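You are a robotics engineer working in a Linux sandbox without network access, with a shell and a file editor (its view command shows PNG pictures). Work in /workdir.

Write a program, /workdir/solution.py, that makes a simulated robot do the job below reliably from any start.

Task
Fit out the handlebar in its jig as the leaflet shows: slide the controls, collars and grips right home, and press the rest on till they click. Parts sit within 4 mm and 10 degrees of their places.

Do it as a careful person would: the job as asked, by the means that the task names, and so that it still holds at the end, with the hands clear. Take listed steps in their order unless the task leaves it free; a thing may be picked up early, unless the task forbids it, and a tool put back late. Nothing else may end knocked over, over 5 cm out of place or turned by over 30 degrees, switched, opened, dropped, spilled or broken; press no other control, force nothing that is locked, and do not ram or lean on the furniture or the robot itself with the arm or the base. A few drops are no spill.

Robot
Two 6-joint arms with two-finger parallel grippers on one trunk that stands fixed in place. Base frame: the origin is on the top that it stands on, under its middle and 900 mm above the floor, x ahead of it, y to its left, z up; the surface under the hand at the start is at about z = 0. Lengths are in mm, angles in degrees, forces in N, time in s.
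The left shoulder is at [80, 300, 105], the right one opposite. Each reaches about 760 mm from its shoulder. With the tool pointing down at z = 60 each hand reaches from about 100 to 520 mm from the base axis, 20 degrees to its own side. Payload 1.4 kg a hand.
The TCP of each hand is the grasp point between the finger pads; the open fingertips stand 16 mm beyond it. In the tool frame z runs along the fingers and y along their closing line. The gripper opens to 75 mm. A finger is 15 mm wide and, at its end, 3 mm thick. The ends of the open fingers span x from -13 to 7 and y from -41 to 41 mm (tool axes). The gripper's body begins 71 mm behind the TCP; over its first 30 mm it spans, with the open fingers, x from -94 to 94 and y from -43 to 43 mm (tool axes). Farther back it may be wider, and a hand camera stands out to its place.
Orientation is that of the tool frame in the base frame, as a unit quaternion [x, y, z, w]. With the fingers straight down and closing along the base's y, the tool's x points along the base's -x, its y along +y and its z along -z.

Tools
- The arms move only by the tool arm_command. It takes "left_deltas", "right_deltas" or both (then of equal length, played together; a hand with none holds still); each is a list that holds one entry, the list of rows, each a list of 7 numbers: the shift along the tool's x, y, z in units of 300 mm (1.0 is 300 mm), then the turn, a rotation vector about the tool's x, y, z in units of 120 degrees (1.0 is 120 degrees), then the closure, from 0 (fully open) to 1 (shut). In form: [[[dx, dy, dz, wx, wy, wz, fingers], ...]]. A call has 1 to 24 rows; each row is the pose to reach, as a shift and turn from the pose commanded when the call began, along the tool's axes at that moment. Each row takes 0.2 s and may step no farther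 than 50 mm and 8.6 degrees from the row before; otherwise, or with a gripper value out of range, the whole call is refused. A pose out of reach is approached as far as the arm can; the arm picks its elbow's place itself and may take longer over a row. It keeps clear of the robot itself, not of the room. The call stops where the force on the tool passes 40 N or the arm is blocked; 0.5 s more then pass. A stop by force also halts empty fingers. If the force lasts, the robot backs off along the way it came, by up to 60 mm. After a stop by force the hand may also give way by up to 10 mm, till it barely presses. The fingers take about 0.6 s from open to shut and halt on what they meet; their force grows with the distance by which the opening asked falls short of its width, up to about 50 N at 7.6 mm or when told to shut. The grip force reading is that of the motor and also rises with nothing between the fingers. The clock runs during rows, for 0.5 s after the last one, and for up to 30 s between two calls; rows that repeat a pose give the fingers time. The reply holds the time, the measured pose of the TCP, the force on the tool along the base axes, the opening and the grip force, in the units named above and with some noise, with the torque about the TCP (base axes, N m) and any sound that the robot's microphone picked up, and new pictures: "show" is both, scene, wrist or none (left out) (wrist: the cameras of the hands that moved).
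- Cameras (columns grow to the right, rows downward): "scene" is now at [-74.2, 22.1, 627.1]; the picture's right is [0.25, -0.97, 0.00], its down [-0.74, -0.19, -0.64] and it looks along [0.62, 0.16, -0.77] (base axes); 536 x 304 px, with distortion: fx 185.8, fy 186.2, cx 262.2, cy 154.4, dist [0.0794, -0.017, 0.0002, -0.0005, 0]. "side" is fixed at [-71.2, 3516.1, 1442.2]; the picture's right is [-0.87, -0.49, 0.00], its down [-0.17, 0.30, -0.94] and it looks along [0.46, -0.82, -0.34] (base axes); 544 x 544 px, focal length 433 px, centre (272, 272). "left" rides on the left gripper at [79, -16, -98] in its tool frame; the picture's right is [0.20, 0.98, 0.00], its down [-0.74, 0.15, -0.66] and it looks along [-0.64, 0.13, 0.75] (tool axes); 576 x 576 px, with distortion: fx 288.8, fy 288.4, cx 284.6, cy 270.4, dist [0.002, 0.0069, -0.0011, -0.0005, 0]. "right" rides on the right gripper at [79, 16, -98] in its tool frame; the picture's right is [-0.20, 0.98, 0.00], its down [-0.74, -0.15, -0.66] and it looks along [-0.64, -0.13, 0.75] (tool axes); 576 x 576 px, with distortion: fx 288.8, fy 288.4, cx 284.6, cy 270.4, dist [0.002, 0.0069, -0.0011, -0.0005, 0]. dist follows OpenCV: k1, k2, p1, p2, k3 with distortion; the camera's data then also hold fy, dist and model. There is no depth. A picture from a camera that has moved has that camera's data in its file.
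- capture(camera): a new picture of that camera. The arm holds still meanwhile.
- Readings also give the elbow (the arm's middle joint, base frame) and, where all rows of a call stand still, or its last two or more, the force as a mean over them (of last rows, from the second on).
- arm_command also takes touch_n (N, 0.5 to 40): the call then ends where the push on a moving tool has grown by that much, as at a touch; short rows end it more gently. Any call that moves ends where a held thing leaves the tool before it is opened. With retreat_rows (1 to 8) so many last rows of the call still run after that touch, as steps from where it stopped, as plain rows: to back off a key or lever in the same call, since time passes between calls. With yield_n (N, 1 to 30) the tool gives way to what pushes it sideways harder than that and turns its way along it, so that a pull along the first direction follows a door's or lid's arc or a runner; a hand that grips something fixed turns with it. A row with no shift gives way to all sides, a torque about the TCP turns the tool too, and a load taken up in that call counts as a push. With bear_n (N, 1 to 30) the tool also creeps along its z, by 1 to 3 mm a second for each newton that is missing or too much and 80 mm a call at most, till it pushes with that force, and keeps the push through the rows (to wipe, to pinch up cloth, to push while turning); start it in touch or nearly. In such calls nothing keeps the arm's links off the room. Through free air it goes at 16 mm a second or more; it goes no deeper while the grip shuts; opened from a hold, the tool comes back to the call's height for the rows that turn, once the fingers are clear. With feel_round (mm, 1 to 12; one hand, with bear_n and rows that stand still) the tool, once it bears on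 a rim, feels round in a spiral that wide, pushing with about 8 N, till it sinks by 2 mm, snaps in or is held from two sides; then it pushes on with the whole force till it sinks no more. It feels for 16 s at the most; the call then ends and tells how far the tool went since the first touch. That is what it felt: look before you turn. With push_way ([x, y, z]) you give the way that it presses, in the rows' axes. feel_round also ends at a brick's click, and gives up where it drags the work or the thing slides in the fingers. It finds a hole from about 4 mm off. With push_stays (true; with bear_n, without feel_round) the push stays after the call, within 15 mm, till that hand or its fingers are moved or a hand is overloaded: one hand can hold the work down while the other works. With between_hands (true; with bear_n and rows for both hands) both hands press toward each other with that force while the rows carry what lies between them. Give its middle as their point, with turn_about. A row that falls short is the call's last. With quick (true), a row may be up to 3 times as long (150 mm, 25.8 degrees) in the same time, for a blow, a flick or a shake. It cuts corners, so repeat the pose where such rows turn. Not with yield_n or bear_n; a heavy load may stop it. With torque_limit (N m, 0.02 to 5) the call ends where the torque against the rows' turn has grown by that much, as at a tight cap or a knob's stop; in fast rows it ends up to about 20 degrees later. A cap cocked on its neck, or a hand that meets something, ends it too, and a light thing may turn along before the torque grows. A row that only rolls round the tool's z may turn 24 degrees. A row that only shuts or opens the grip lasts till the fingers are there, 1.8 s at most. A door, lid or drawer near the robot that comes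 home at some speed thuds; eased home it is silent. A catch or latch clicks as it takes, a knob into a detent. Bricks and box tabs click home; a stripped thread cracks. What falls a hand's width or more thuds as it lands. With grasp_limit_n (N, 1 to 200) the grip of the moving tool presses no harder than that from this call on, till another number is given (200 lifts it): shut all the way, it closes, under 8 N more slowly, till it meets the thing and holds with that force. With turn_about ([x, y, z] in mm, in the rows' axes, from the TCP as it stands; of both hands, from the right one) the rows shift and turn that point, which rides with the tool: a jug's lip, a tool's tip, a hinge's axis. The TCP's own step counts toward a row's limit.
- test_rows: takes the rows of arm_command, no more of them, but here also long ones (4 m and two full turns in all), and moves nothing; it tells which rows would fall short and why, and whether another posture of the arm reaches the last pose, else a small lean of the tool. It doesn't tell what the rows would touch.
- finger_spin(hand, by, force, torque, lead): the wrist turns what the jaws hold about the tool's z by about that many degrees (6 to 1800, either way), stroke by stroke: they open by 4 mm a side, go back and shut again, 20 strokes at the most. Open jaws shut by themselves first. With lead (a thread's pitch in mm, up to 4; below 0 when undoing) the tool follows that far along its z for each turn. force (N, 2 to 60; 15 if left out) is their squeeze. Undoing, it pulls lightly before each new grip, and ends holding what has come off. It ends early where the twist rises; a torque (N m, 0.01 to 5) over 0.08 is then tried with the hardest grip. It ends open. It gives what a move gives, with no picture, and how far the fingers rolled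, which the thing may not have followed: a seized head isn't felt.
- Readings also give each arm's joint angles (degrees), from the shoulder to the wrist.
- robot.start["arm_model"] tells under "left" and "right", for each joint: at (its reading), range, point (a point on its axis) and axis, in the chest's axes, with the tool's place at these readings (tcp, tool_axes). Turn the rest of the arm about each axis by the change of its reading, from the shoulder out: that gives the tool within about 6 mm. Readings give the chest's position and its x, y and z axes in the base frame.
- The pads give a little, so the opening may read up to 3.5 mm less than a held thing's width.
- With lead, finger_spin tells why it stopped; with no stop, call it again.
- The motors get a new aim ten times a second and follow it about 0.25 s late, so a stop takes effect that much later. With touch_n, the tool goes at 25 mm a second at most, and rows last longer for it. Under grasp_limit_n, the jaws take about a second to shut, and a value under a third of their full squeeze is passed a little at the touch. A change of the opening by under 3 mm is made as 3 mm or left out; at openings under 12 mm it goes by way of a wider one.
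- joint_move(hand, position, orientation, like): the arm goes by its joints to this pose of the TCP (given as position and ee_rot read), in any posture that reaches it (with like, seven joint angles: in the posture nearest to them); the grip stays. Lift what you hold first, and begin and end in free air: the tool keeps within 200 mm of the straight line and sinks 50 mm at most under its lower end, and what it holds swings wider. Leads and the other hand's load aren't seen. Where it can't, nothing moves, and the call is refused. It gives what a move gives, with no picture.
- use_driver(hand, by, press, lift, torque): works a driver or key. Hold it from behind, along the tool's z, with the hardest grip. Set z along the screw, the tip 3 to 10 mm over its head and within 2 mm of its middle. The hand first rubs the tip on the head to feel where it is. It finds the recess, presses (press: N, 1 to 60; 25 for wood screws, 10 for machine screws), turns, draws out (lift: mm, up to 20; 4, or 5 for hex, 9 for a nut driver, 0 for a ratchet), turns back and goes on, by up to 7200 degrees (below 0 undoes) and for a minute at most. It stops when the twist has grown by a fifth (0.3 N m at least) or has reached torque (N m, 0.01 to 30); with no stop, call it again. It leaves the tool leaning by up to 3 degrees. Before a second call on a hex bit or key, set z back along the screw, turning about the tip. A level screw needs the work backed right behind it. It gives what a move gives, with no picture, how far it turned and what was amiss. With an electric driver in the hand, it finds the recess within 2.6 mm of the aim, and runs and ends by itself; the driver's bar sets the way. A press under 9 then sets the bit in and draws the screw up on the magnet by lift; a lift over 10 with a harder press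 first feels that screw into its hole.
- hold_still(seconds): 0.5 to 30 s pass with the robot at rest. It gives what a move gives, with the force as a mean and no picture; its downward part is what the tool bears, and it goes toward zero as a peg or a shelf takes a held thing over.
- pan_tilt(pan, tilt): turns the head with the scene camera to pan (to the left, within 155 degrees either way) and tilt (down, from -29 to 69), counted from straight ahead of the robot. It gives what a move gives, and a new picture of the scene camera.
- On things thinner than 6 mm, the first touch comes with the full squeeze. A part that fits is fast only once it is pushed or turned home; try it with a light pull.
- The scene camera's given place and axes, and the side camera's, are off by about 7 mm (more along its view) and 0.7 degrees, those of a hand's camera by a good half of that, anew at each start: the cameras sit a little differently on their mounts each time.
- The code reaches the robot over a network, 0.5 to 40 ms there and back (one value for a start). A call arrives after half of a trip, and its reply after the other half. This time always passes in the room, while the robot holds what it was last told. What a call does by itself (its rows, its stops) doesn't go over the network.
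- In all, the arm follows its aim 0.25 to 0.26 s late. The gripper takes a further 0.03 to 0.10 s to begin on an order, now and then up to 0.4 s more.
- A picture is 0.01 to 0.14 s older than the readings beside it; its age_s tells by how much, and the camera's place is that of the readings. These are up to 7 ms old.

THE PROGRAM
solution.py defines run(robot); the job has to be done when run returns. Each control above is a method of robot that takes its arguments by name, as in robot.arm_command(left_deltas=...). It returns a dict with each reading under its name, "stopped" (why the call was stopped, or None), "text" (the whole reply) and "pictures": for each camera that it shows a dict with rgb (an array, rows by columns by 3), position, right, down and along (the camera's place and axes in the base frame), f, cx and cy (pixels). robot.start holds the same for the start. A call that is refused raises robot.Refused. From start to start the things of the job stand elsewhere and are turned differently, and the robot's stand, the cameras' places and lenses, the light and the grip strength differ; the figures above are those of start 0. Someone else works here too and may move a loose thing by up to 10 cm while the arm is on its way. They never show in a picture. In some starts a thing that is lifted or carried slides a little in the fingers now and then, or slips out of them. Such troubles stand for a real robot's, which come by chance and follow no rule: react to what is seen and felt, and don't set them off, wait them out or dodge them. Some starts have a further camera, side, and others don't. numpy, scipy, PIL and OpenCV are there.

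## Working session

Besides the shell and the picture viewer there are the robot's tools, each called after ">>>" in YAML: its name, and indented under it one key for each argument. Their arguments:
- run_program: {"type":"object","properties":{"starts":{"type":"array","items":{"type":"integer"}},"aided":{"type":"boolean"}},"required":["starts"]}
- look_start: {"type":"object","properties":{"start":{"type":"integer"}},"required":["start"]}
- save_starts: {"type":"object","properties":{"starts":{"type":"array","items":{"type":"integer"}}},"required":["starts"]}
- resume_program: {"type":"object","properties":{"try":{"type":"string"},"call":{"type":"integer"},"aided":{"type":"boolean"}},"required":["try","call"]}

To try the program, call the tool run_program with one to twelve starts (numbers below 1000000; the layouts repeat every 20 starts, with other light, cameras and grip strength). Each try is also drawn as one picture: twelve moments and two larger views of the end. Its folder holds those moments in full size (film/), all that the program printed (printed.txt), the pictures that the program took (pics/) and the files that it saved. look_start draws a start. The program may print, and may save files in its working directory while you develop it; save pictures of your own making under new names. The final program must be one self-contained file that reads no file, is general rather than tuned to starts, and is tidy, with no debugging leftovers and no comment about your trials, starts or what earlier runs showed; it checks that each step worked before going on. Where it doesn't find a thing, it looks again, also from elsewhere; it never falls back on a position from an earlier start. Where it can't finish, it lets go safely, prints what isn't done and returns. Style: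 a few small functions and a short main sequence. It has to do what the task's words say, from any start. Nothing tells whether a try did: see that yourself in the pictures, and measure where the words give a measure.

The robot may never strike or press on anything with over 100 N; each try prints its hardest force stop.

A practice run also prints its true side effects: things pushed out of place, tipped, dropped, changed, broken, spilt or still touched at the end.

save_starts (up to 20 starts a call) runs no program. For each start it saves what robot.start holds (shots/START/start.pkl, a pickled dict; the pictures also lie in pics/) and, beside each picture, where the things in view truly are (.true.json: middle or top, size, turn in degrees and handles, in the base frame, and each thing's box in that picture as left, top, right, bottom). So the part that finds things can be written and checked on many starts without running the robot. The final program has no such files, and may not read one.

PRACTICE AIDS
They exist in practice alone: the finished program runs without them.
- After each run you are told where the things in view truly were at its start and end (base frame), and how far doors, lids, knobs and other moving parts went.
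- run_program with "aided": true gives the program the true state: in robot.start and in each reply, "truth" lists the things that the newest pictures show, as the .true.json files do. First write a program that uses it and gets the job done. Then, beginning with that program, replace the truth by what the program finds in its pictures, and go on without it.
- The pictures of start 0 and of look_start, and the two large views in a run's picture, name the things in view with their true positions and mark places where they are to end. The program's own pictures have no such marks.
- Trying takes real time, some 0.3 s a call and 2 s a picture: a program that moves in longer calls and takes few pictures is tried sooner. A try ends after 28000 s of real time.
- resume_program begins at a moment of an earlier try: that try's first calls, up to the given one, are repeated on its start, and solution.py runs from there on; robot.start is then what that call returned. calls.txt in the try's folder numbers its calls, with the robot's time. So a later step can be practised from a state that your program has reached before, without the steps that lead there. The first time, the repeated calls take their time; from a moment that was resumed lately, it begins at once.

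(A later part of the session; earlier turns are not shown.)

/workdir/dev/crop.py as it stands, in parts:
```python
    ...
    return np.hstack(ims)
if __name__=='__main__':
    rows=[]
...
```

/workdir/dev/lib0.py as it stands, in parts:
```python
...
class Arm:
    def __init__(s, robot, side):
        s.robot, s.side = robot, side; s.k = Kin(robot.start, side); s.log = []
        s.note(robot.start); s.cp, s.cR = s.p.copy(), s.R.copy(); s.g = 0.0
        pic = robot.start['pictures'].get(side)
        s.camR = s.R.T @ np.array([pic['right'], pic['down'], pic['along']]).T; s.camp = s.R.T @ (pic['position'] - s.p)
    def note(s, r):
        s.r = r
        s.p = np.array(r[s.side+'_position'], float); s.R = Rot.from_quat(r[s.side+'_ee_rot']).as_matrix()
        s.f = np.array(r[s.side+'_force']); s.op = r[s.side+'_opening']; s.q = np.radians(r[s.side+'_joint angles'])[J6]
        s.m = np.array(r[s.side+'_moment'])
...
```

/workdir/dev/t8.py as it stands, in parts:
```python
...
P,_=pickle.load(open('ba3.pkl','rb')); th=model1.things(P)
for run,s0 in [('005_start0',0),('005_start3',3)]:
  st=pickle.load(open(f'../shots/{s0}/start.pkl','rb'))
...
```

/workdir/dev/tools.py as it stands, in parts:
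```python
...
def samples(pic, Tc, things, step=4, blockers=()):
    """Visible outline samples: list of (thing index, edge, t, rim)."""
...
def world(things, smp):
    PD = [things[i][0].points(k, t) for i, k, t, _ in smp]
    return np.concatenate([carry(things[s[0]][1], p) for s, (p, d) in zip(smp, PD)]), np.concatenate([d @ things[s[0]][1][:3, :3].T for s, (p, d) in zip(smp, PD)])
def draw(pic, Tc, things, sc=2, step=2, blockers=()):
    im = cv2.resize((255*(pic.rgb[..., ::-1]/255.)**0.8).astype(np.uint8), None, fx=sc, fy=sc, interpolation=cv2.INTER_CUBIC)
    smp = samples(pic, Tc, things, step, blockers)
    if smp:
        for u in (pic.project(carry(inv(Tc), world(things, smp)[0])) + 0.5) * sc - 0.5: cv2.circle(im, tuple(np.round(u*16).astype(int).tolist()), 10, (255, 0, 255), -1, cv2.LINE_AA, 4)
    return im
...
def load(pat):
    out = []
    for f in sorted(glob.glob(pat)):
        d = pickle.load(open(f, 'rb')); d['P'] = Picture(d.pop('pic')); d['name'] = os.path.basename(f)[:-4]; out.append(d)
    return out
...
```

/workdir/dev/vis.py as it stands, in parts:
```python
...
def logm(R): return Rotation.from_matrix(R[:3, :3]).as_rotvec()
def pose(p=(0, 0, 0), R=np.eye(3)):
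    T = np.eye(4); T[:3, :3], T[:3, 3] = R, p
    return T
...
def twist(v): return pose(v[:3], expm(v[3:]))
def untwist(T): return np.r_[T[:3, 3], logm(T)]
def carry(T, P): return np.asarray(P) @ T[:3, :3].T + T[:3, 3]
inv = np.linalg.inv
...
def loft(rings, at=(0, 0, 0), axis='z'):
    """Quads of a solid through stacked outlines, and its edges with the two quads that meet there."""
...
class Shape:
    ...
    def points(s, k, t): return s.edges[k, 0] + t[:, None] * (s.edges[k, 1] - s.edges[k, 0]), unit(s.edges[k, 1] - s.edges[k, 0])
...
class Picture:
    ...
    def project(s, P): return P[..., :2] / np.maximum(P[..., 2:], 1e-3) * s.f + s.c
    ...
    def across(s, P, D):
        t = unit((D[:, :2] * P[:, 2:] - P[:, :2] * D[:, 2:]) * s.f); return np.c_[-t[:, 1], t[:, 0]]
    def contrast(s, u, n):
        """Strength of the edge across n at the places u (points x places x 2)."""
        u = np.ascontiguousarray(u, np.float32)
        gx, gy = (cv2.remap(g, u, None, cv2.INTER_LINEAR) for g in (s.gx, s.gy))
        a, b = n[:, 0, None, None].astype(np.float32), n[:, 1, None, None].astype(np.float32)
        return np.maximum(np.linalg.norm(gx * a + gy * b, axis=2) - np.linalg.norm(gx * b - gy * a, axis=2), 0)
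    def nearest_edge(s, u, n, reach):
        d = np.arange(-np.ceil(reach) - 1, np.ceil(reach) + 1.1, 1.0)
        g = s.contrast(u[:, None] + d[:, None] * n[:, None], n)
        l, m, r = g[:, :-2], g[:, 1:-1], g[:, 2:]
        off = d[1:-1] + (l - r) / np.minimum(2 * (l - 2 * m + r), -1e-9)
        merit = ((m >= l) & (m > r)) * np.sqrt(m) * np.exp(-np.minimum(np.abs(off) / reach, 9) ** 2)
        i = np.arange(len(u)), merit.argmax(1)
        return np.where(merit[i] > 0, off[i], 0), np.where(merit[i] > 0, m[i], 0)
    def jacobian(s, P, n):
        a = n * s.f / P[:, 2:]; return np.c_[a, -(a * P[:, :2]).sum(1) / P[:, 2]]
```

View /workdir/dev/o.png

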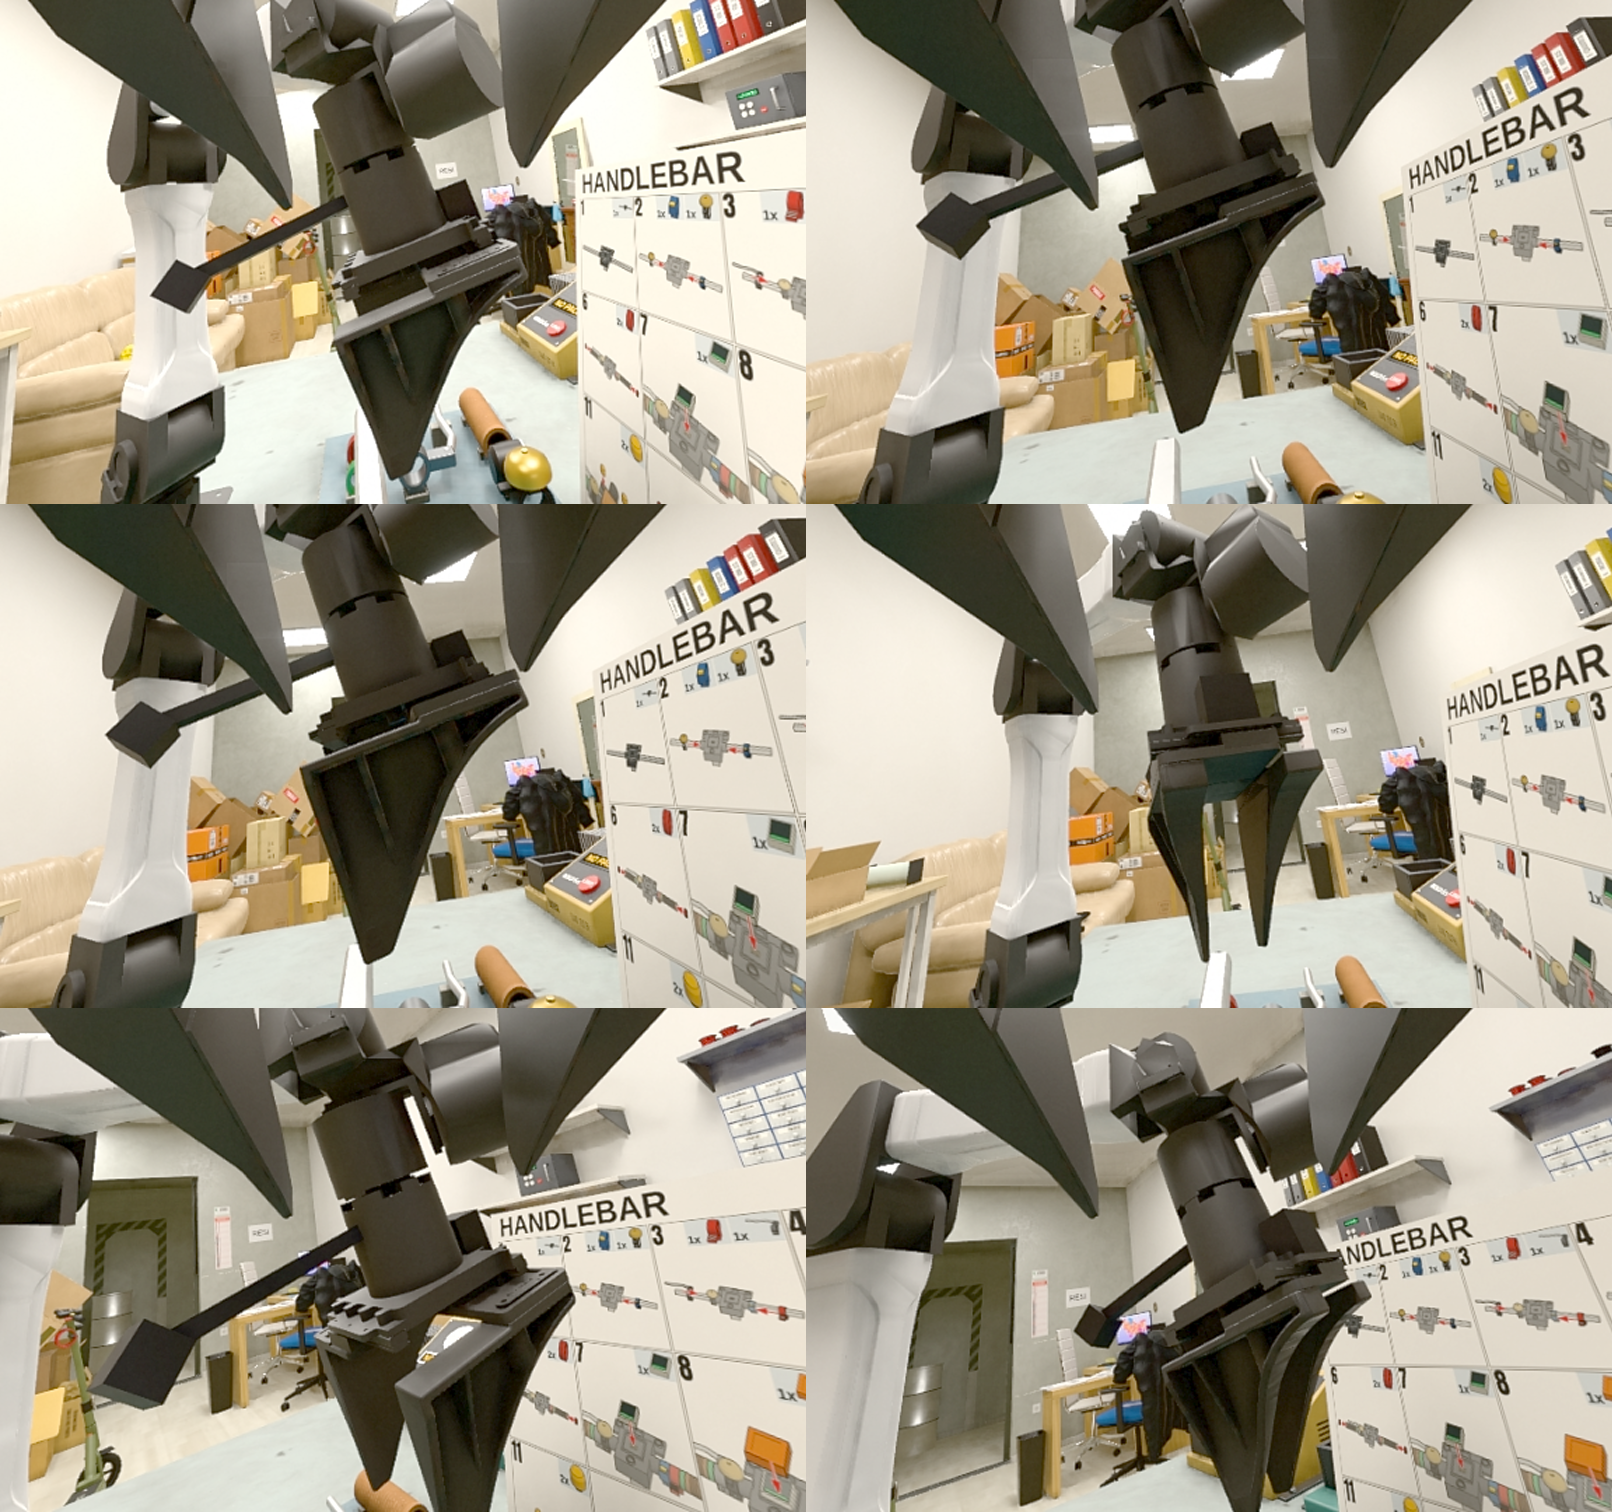

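```bash
cd /workdir/dev; cat > fing.py <<'E'
from tools import *
F0=dict(a0=-2.5,b0=2.5,t0=2,i0=0, z1=-2,a1=-13,b1=5,t1=5,i1=0, a2=-42,b2=8,t2=18,i2=1, a3=-52,b3=9,t3=23,i3=2)
def fshape(P):
    return Shape(loft([[(0,0,-60)]*4]+[[(P['b%d'%i],P['i%d'%i]+P['t%d'%i],z),(P['a%d'%i],P['i%d'%i]+P['t%d'%i],z),(P['a%d'%i],P['i%d'%i],z),(P['b%d'%i],P['i%d'%i],z)] for i,z in [(3,-60),(2,-45),(1,P['z1']),(0,16)]]+[[(0,1,16)]*4]))
def mirror(s):
    import copy; m=copy.copy(s); k=np.array([1,-1,1]); m.quads=(s.quads*k)[:,::-1]; m.edges=s.edges*k; m.normals=s.normals*k; return m
def fthings(P,op): s=fshape(P); return [(s,pose((0,op/2,0))),(mirror(s),pose((0,-op/2,0)))]
if __name__=='__main__':
    G=[]
    for run in ['005_start0','005_start3']:
        for sd in 'lr':
            V=load(f'../runs/{run}/g{sd}*.pkl'); M=inv(pose(V[0]['p'],V[0]['R']))@V[0]['P'].T; G.append(dict(V=V,T=M,prior=M,sig=(4,0.006)))
    for i in range(20):
        st=pickle.load(open(f'../shots/{i}/start.pkl','rb'))
        for side in ['left','right']:
            p=Picture(st['pictures'][side]); M=inv(pose(st[side+'_position'],Rotation.from_quat(st[side+'_ee_rot']).as_matrix()))@p.T
            G.append(dict(V=[dict(P=p,op=st[side+'_opening'])],T=M,prior=M,sig=(4,0.006)))
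    for i in range(8):
        o=load(f'../runs/006_start0/o{i}.pkl')[0]; l=pickle.load(open(f'../runs/006_start0/p{i}.pkl','rb')); M=inv(pose(l['p'],l['R']))@o['P'].T
        G.append(dict(V=[dict(P=o['P'],op=l['op'])],T=M,prior=M,sig=(20,0.05),other=1))
    P=dict(F0); names=list(P)
    def smp(v,T,P):
        th=fthings(P,v['op']); out=[]
        for i,k,t,rim in samples(v['P'],T,th,3):
            ok=(th[i][0].points(k,t)[0][:,2]>-56)&rim; out.append((i,k[ok],t[ok],rim[ok]))
        return th,out
    def shift(g,span):
        v=g['V'][0]; th,s=smp(v,g['T'],P); W,D=world(th,s); X=carry(inv(g['T']),W); n=v['P'].across(X,D@g['T'][:3,:3]); a=np.arange(-span,span+.1,0.7 if span<15 else 1.5)
        sh=np.stack(np.meshgrid(a,a,np.arange(-span,span+.1,span/4)),-1).reshape(-1,3); sc=np.concatenate([np.minimum(v['P'].contrast(v['P'].project(X[:,None]-c),n),1.0).mean(0) for c in np.array_split(sh,8)])
        g['T']=g['T']@pose(sh[sc.argmax()])
    for it,reach in enumerate([10,8,8,6,6,5,4,4,3,3,2,2,2,2,2,2]):
        if it in (0,6):
            for g in G: g['T']=g['prior']; shift(g,36 if 'other' in g else 10)
        H=np.diag([1/5.**2]*len(names)); b=H@np.array([F0[k]-P[k] for k in names]); keep=[]
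        for g in G:
            Wp=np.diag(np.repeat(1/np.array(g['sig'])**2,3)); A=Wp.copy(); c=Wp@untwist(inv(g['T'])@g['prior']); B=np.zeros((6,len(names))); T=g['T']; qs=[]
            for v in g['V']:
                pic=v['P']; th,s=smp(v,T,P); W,D=world(th,s); X=carry(inv(T),W); n=pic.across(X,D@T[:3,:3]); r,gr=pic.nearest_edge(pic.project(X),n,reach); a=pic.jacobian(X,n); Jc=-np.c_[a,np.cross(X,a)]
                Jp=np.array([((world(fthings({**P,k:P[k]+0.01},v['op']),s)[0]-W)*100*(a@T[:3,:3].T)).sum(1) for k in names]).T
                w=np.minimum(gr/0.5,1)/(1+(r/(reach/3))**2)/4; A+=Jc.T@(Jc*w[:,None]); B+=Jc.T@(Jp*w[:,None]); c+=Jc.T@(w*r); H+=Jp.T@(Jp*w[:,None]); b+=Jp.T@(w*r); qs.append(((abs(r)<1)&(gr>0.1)).mean())
            Ai=inv(A); H-=B.T@Ai@B; b-=B.T@Ai@c; keep.append((Ai,B,c)); g['q']=np.mean(qs)
        x=np.linalg.solve(H,b)
        for k,d in zip(names,x): P[k]+=d
        for g,(Ai,B,c) in zip(G,keep): g['T']=g['T']@twist(Ai@(c-B@x))
    print({k:round(float(v),1) for k,v in P.items()}); print(np.array([g['q'] for g in G]))
    d=np.array([np.r_[g['T'][:3,3]-g['prior'][:3,3],np.degrees(logm(g['T']@inv(g['prior'])))] for g in G]); print(d[:12]); print(d[4:44].mean(0),d[4:44].std(0))
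    pickle.dump(P,open('fing.pkl','wb'))
    ims=[draw(g['V'][k]['P'],g['T'],fthings(P,g['V'][k]['op']),1.4,3)[250:600,50:750] for g,k in [(G[0],0),(G[1],3)]]+[draw(g['V'][0]['P'],g['T'],fthings(P,g['V'][0]['op']),2.5,3)[0:350*2,400:1100][::-1,::-1] for g in (G[45],G[47])]
    cv2.imwrite('o.png',np.hstack([np.vstack(ims[:2]),ims[2],ims[3]])[:, :1800])
E
time python3 fing.py
```

```text
{'a0': -5.4, 'b0': 6.7, 't0': 2.6, 'i0': -0.1, 'z1': -10.3, 'a1': -28.6, 'b1': 6.3, 't1': 6.7, 'i1': 0.8, 'a2': -60.3, 'b2': 6.3, 't2': 19.0, 'i2': 3.1, 'a3': -54.4, 'b3': -4.0, 't3': 34.3, 'i3': 1.1}
[0.73 0.72 0.76 0.72 0.81 0.83 0.87 0.87 0.86 0.84 0.86 0.86 0.84 0.85 0.83 0.81 0.82 0.84 0.81 0.85 0.85 0.86 0.84 0.81 0.86 0.85 0.86 0.84 0.86 0.83 0.84 0.86 0.83 0.83 0.88 0.86 0.86 0.86 0.86
 0.83 0.86 0.85 0.85 0.85 0.53 0.53 0.58 0.58 0.53 0.69 0.49 0.56]
[[ 8.16  2.16 -0.5   0.35 -0.16  0.24]
 [-2.53 -2.2   2.37  0.05 -0.05 -0.03]
 [ 3.99 -5.63  3.33 -0.03  0.11 -0.34]
 [-4.29  4.97  2.14 -0.16 -0.19 -0.68]
 [ 8.21  1.03 -0.99  0.17 -0.   -0.02]
 [-2.51 -0.99  2.19 -0.05  0.11 -0.03]
 [-1.3  -1.26  1.3  -0.28 -0.21  0.14]
 [-2.83 -0.46  5.25  0.05  0.18 -0.09]
 [-2.09 -1.4  -2.72  0.07 -0.03  0.02]
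 [ 2.99  0.05  3.32 -0.   -0.16  0.03]
 [ 4.33 -4.83  3.2   0.16  0.09 -0.24]
 [-5.13  5.57  1.59  0.   -0.01 -0.31]]
[ 0.63  0.11  1.01  0.04  0.03 -0.03] [2.95 2.58 3.04 0.17 0.11 0.13]
real	0m22.768s
user	0m23.438s
sys	0m1.053s
```

View /workdir/dev/o.png

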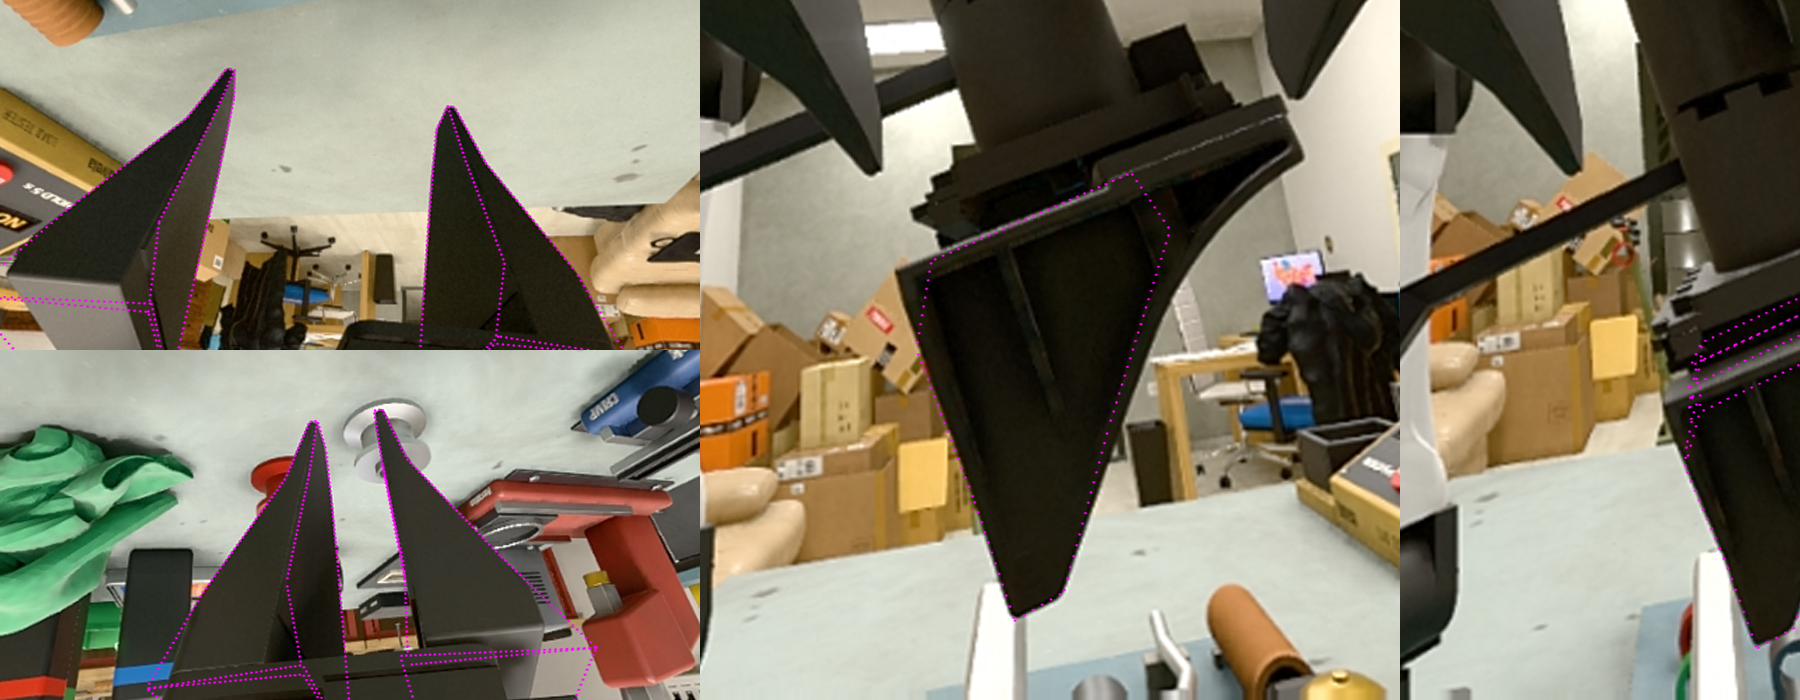

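```bash
cd /workdir; ls -la . dev runs; cat dev/lib0.py
```

```text
.:
total 40
drwxr-xr-x  7 agent agent 4096 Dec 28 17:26 .
drwxr-xr-x 22 root  root  4096 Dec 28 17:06 ..
drwxr-xr-x  3 agent agent 4096 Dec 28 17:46 dev
drwxr-xr-x  2 agent agent 4096 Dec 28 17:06 pics
drwxr-xr-x  8 agent agent 4096 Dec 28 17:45 runs
drwxr-xr-x 22 agent agent 4096 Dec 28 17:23 shots
-rw-r--r--  1 agent agent 5099 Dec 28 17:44 solution.py
drwxr-xr-x  3 agent agent 4096 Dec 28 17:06 start0

dev:
total 35932
drwxr-xr-x 3 agent agent    4096 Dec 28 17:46 .
drwxr-xr-x 7 agent agent    4096 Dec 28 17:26 ..
-rw-r--r-- 1 agent agent    2775 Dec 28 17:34 ba.py
-rw-r--r-- 1 agent agent   22390 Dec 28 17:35 ba1.pkl
-rw-r--r-- 1 agent agent   22421 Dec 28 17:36 ba2.pkl
-rw-r--r-- 1 agent agent   22421 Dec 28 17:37 ba3.pkl
-rw-r--r-- 1 agent agent   18939 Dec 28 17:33 cam1.pkl
-rw-r--r-- 1 agent agent   16556 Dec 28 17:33 cam2.pkl
-rw-r--r-- 1 agent agent   68041 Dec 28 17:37 cams3.pkl
-rw-r--r-- 1 agent agent    1512 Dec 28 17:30 crop.py
-rw-r--r-- 1 agent agent     855 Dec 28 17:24 ex1.py
-rw-r--r-- 1 agent agent    1907 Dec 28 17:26 ex2.py
-rw-r--r-- 1 agent agent    1894 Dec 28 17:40 ex3.py
-rw-r--r-- 1 agent agent     893 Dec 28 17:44 ex4.py
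-rw-r--r-- 1 agent agent     510 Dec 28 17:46 fing.pkl
-rw-r--r-- 1 agent agent    4012 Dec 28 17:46 fing.py
-rw-r--r-- 1 agent agent    4206 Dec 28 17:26 lib0.py
-rw-r--r-- 1 agent agent 2980248 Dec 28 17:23 m0.png
-rw-r--r-- 1 agent agent 2925052 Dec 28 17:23 m1.png
-rw-r--r-- 1 agent agent    1354 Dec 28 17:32 model0.py
-rw-r--r-- 1 agent agent    5979 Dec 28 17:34 model1.py
-rw-r--r-- 1 agent agent     508 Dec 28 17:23 montage.py
-rw-r--r-- 1 agent agent 1617510 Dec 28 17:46 o.png
-rw-r--r-- 1 agent agent 3745654 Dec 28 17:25 o2.png
-rw-r--r-- 1 agent agent  478155 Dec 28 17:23 s0_left.png
-rw-r--r-- 1 agent agent  458022 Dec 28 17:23 s0_right.png
-rw-r--r-- 1 agent agent  290240 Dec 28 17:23 s0_scene.png
-rw-r--r-- 1 agent agent  507318 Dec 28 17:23 s10_left.png
-rw-r--r-- 1 agent agent  501009 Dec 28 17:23 s10_right.png
-rw-r--r-- 1 agent agent  269251 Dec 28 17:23 s10_scene.png
-rw-r--r-- 1 agent agent  418722 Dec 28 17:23 s11_left.png
-rw-r--r-- 1 agent agent  470488 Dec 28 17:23 s11_right.png
-rw-r--r-- 1 agent agent  300515 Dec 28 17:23 s11_scene.png
-rw-r--r-- 1 agent agent  464847 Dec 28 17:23 s12_left.png
-rw-r--r-- 1 agent agent  538918 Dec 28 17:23 s12_right.png
-rw-r--r-- 1 agent agent  263306 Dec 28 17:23 s12_scene.png
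-rw-r--r-- 1 agent agent  432797 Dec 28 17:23 s13_left.png
-rw-r--r-- 1 agent agent  509165 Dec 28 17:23 s13_right.png
-rw-r--r-- 1 agent agent  298649 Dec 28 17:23 s13_scene.png
-rw-r--r-- 1 agent agent  532576 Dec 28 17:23 s14_left.png
-rw-r--r-- 1 agent agent  487405 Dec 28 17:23 s14_right.png
-rw-r--r-- 1 agent agent  325881 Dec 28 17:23 s14_scene.png
-rw-r--r-- 1 agent agent  490543 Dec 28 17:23 s15_left.png
-rw-r--r-- 1 agent agent  432773 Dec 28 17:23 s15_right.png
-rw-r--r-- 1 agent agent  294714 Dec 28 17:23 s15_scene.png
-rw-r--r-- 1 agent agent  479544 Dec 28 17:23 s16_left.png
-rw-r--r-- 1 agent agent  450241 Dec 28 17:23 s16_right.png
-rw-r--r-- 1 agent agent  297087 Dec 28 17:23 s16_scene.png
-rw-r--r-- 1 agent agent  526152 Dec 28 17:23 s17_left.png
-rw-r--r-- 1 agent agent  545065 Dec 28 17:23 s17_right.png
-rw-r--r-- 1 agent agent  267434 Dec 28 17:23 s17_scene.png
-rw-r--r-- 1 agent agent  506498 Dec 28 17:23 s18_left.png
-rw-r--r-- 1 agent agent  545653 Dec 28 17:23 s18_right.png
-rw-r--r-- 1 agent agent  284588 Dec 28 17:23 s18_scene.png
-rw-r--r-- 1 agent agent  463673 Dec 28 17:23 s19_left.png
-rw-r--r-- 1 agent agent  536486 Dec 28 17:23 s19_right.png
-rw-r--r-- 1 agent agent  293948 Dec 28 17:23 s19_scene.png
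-rw-r--r-- 1 agent agent  529671 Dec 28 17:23 s1_left.png
-rw-r--r-- 1 agent agent  415832 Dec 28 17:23 s1_right.png
-rw-r--r-- 1 agent agent  292728 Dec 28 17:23 s1_scene.png
-rw-r--r-- 1 agent agent  538079 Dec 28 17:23 s2_left.png
-rw-r--r-- 1 agent agent  450357 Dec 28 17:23 s2_right.png
-rw-r--r-- 1 agent agent  288771 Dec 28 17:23 s2_scene.png
-rw-r--r-- 1 agent agent  396489 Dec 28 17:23 s3_left.png
-rw-r--r-- 1 agent agent  504191 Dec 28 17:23 s3_right.png
-rw-r--r-- 1 agent agent  294754 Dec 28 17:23 s3_scene.png
-rw-r--r-- 1 agent agent  479917 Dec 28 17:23 s4_left.png
-rw-r--r-- 1 agent agent  519242 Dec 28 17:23 s4_right.png
-rw-r--r-- 1 agent agent  267400 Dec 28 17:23 s4_scene.png
-rw-r--r-- 1 agent agent  414688 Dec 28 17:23 s5_left.png
-rw-r--r-- 1 agent agent  508914 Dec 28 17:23 s5_right.png
-rw-r--r-- 1 agent agent  290034 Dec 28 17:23 s5_scene.png
-rw-r--r-- 1 agent agent  508775 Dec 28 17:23 s6_left.png
-rw-r--r-- 1 agent agent  470027 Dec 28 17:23 s6_right.png
-rw-r--r-- 1 agent agent  317326 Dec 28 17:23 s6_scene.png
-rw-r--r-- 1 agent agent  409924 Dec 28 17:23 s7_left.png
-rw-r--r-- 1 agent agent  491060 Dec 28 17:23 s7_right.png
-rw-r--r-- 1 agent agent  300214 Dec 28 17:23 s7_scene.png
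-rw-r--r-- 1 agent agent  527482 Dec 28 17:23 s8_left.png
-rw-r--r-- 1 agent agent  460377 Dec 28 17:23 s8_right.png
-rw-r--r-- 1 agent agent  301244 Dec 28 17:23 s8_scene.png
-rw-r--r-- 1 agent agent  423346 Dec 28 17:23 s9_left.png
-rw-r--r-- 1 agent agent  420217 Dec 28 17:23 s9_right.png
-rw-r--r-- 1 agent agent  316082 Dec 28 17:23 s9_scene.png
drwxr-xr-x 2 agent agent    4096 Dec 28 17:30 sv
-rw-r--r-- 1 agent agent     643 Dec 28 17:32 t1.py
-rw-r--r-- 1 agent agent    2705 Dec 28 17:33 t2.py
-rw-r--r-- 1 agent agent     515 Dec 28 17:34 t3.py
-rw-r--r-- 1 agent agent    1426 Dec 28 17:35 t4.py
-rw-r--r-- 1 agent agent     671 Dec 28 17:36 t5.py
-rw-r--r-- 1 agent agent    1965 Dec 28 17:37 t6.py
-rw-r--r-- 1 agent agent    2306 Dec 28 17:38 t7.py
-rw-r--r-- 1 agent agent    1110 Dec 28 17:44 t8.py
-rw-r--r-- 1 agent agent    3706 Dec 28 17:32 tools.py
-rwxr-xr-x 1 agent agent     891 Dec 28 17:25 view.py
-rw-r--r-- 1 agent agent    7047 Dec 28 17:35 vis.py

runs:
total 32
drwxr-xr-x 8 agent agent 4096 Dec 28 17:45 .
drwxr-xr-x 7 agent agent 4096 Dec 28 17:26 ..
drwxr-xr-x 3 agent agent 4096 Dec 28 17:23 002_start1
drwxr-xr-x 4 agent agent 4096 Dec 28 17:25 003_start0
drwxr-xr-x 4 agent agent 4096 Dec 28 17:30 004_start0
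drwxr-xr-x 4 agent agent 4096 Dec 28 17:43 005_start0
drwxr-xr-x 4 agent agent 4096 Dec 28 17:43 005_start3
drwxr-xr-x 4 agent agent 4096 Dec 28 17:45 006_start0
import numpy as np, cv2, pickle, json
from scipy.spatial.transform import Rotation as Rot
np.set_printoptions(precision=2, suppress=True, linewidth=200)
DOWN = np.diag([-1.0, 1.0, -1.0])
def rot(ax, deg): return Rot.from_euler(ax, deg, degrees=True).as_matrix()
def expm(w): return cv2.Rodrigues(np.asarray(w, float))[0]
def logm(R): return Rot.from_matrix(R).as_rotvec()
def ori(yaw=0, pitch=0, roll=0):
    return rot('z', yaw) @ rot('x', roll) @ rot('y', -pitch) @ DOWN
J6 = [0, 1, 3, 4, 5, 6]
class Kin:
    def __init__(s, start, side):
        m = start['arm_model'][side]
        s.at = np.radians(m['at'])[J6]; s.rng = np.radians(m['range'])[J6]
        s.pt = np.array(m['point'])[J6] + start['chest position']; s.ax = np.array(m['axis'])[J6]
        s.ax /= np.linalg.norm(s.ax, axis=1)[:, None]
        s.p0 = np.array(m['tcp']) + start['chest position']; s.R0 = Rot.from_matrix(np.array(m['tool_axes']).T).as_matrix()
    def fk(s, q):
        R, t, A, P = np.eye(3), np.zeros(3), [], []
        for i in range(6):
            A.append(R @ s.ax[i]); P.append(R @ s.pt[i] + t)
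            Ri = expm(s.ax[i]*(q[i]-s.at[i])); t = t + R @ (s.pt[i] - Ri @ s.pt[i]); R = R @ Ri
        p = R @ s.p0 + t; A = np.array(A)
        return p, R @ s.R0, np.vstack([np.cross(A, p - np.array(P)).T, A.T])
    def ik(s, p, R, q=None):
        q = s.at.copy() if q is None else q.copy()
        for _ in range(60):
            p1, R1, J = s.fk(q); e = np.r_[p - p1, logm(R @ R1.T)]
            dq = np.linalg.solve(J, e); q += dq * min(1, 0.3/max(1e-9, np.abs(dq).max()))
            if np.abs(dq).max() < 1e-5: break
        return q
    def margin(s, q): return np.degrees(min((q - s.rng[:, 0]).min(), (s.rng[:, 1] - q).min()))
class Arm:
    def __init__(s, robot, side):
        s.robot, s.side = robot, side; s.k = Kin(robot.start, side); s.log = []
        s.note(robot.start); s.cp, s.cR = s.p.copy(), s.R.copy(); s.g = 0.0
        pic = robot.start['pictures'].get(side)
        s.camR = s.R.T @ np.array([pic['right'], pic['down'], pic['along']]).T; s.camp = s.R.T @ (pic['position'] - s.p)
    def note(s, r):
        s.r = r
        s.p = np.array(r[s.side+'_position'], float); s.R = Rot.from_quat(r[s.side+'_ee_rot']).as_matrix()
        s.f = np.array(r[s.side+'_force']); s.op = r[s.side+'_opening']; s.q = np.radians(r[s.side+'_joint angles'])[J6]
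        s.m = np.array(r[s.side+'_moment'])
    def go(s, p=None, R=None, g=None, step=30, astep=7, hold=0, **kw):
        p = s.cp if p is None else np.array(p, float); R = s.cR if R is None else R
        g = s.g if g is None else g
        while True:
            d = s.cR.T @ (p - s.cp); w = np.degrees(logm(s.cR.T @ R))
            n = int(max(1, np.ceil(np.linalg.norm(d)/step), np.ceil(np.linalg.norm(w)/astep)))
            m = min(n, 24-hold)
            rows = [[*(d*k/n/300), *(w*k/n/120), g] for k in range(1, m+1)]
            rows += [rows[-1]]*hold
            r = s.robot.arm_command(**{s.side+'_deltas': [[[float(v) for v in q] for q in rows]]}, **kw)
            s.note(r); s.g = g
            s.cp = s.cp + s.cR @ d*m/n; s.cR = s.cR @ expm(np.radians(w)*m/n)
            s.log.append(dict(cp=s.cp, cR=s.cR, qc=s.k.ik(s.cp, s.cR, s.q), q=s.q, p=s.p, R=s.R, f=s.f, m=s.m, t=r['time'], text=r['text'], stopped=r['stopped']))
            if r['stopped']: print('STOP', r['stopped']); s.cp, s.cR = s.p.copy(), s.R.copy(); return r
            if m == n: return r
    def show(s, tag=''):
        print(tag, s.side, 'p', s.p, 'err', np.round(s.p-s.cp, 1), 'dq', np.degrees(s.q - s.k.ik(s.cp, s.cR, s.q)), 'f', s.f, 'op', s.op)
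    def snap(s, name):
        r = s.robot.capture(camera=s.side)
        pic = r['pictures'][s.side]
        pickle.dump(dict(pic=pic, p=s.p, R=s.R, q=s.q, op=s.op, side=s.side, f=s.f, m=s.m, truth=r.get('truth')), open(name+'.pkl', 'wb'))
        return r
    def aim(s, target, R, dist, row=130):
        ray = s.camR @ np.array([0, (row-270)/288.5, 1]); ray /= np.linalg.norm(ray)
        return np.array(target) - R @ (s.camp + ray*dist)
    def lean(s, p, R, deg):
        v = np.array(p) - s.k.pt[0]; ax = np.cross(v, [0, 0, 1]); ax /= np.linalg.norm(ax)
        return expm(ax*np.radians(deg)) @ R
```

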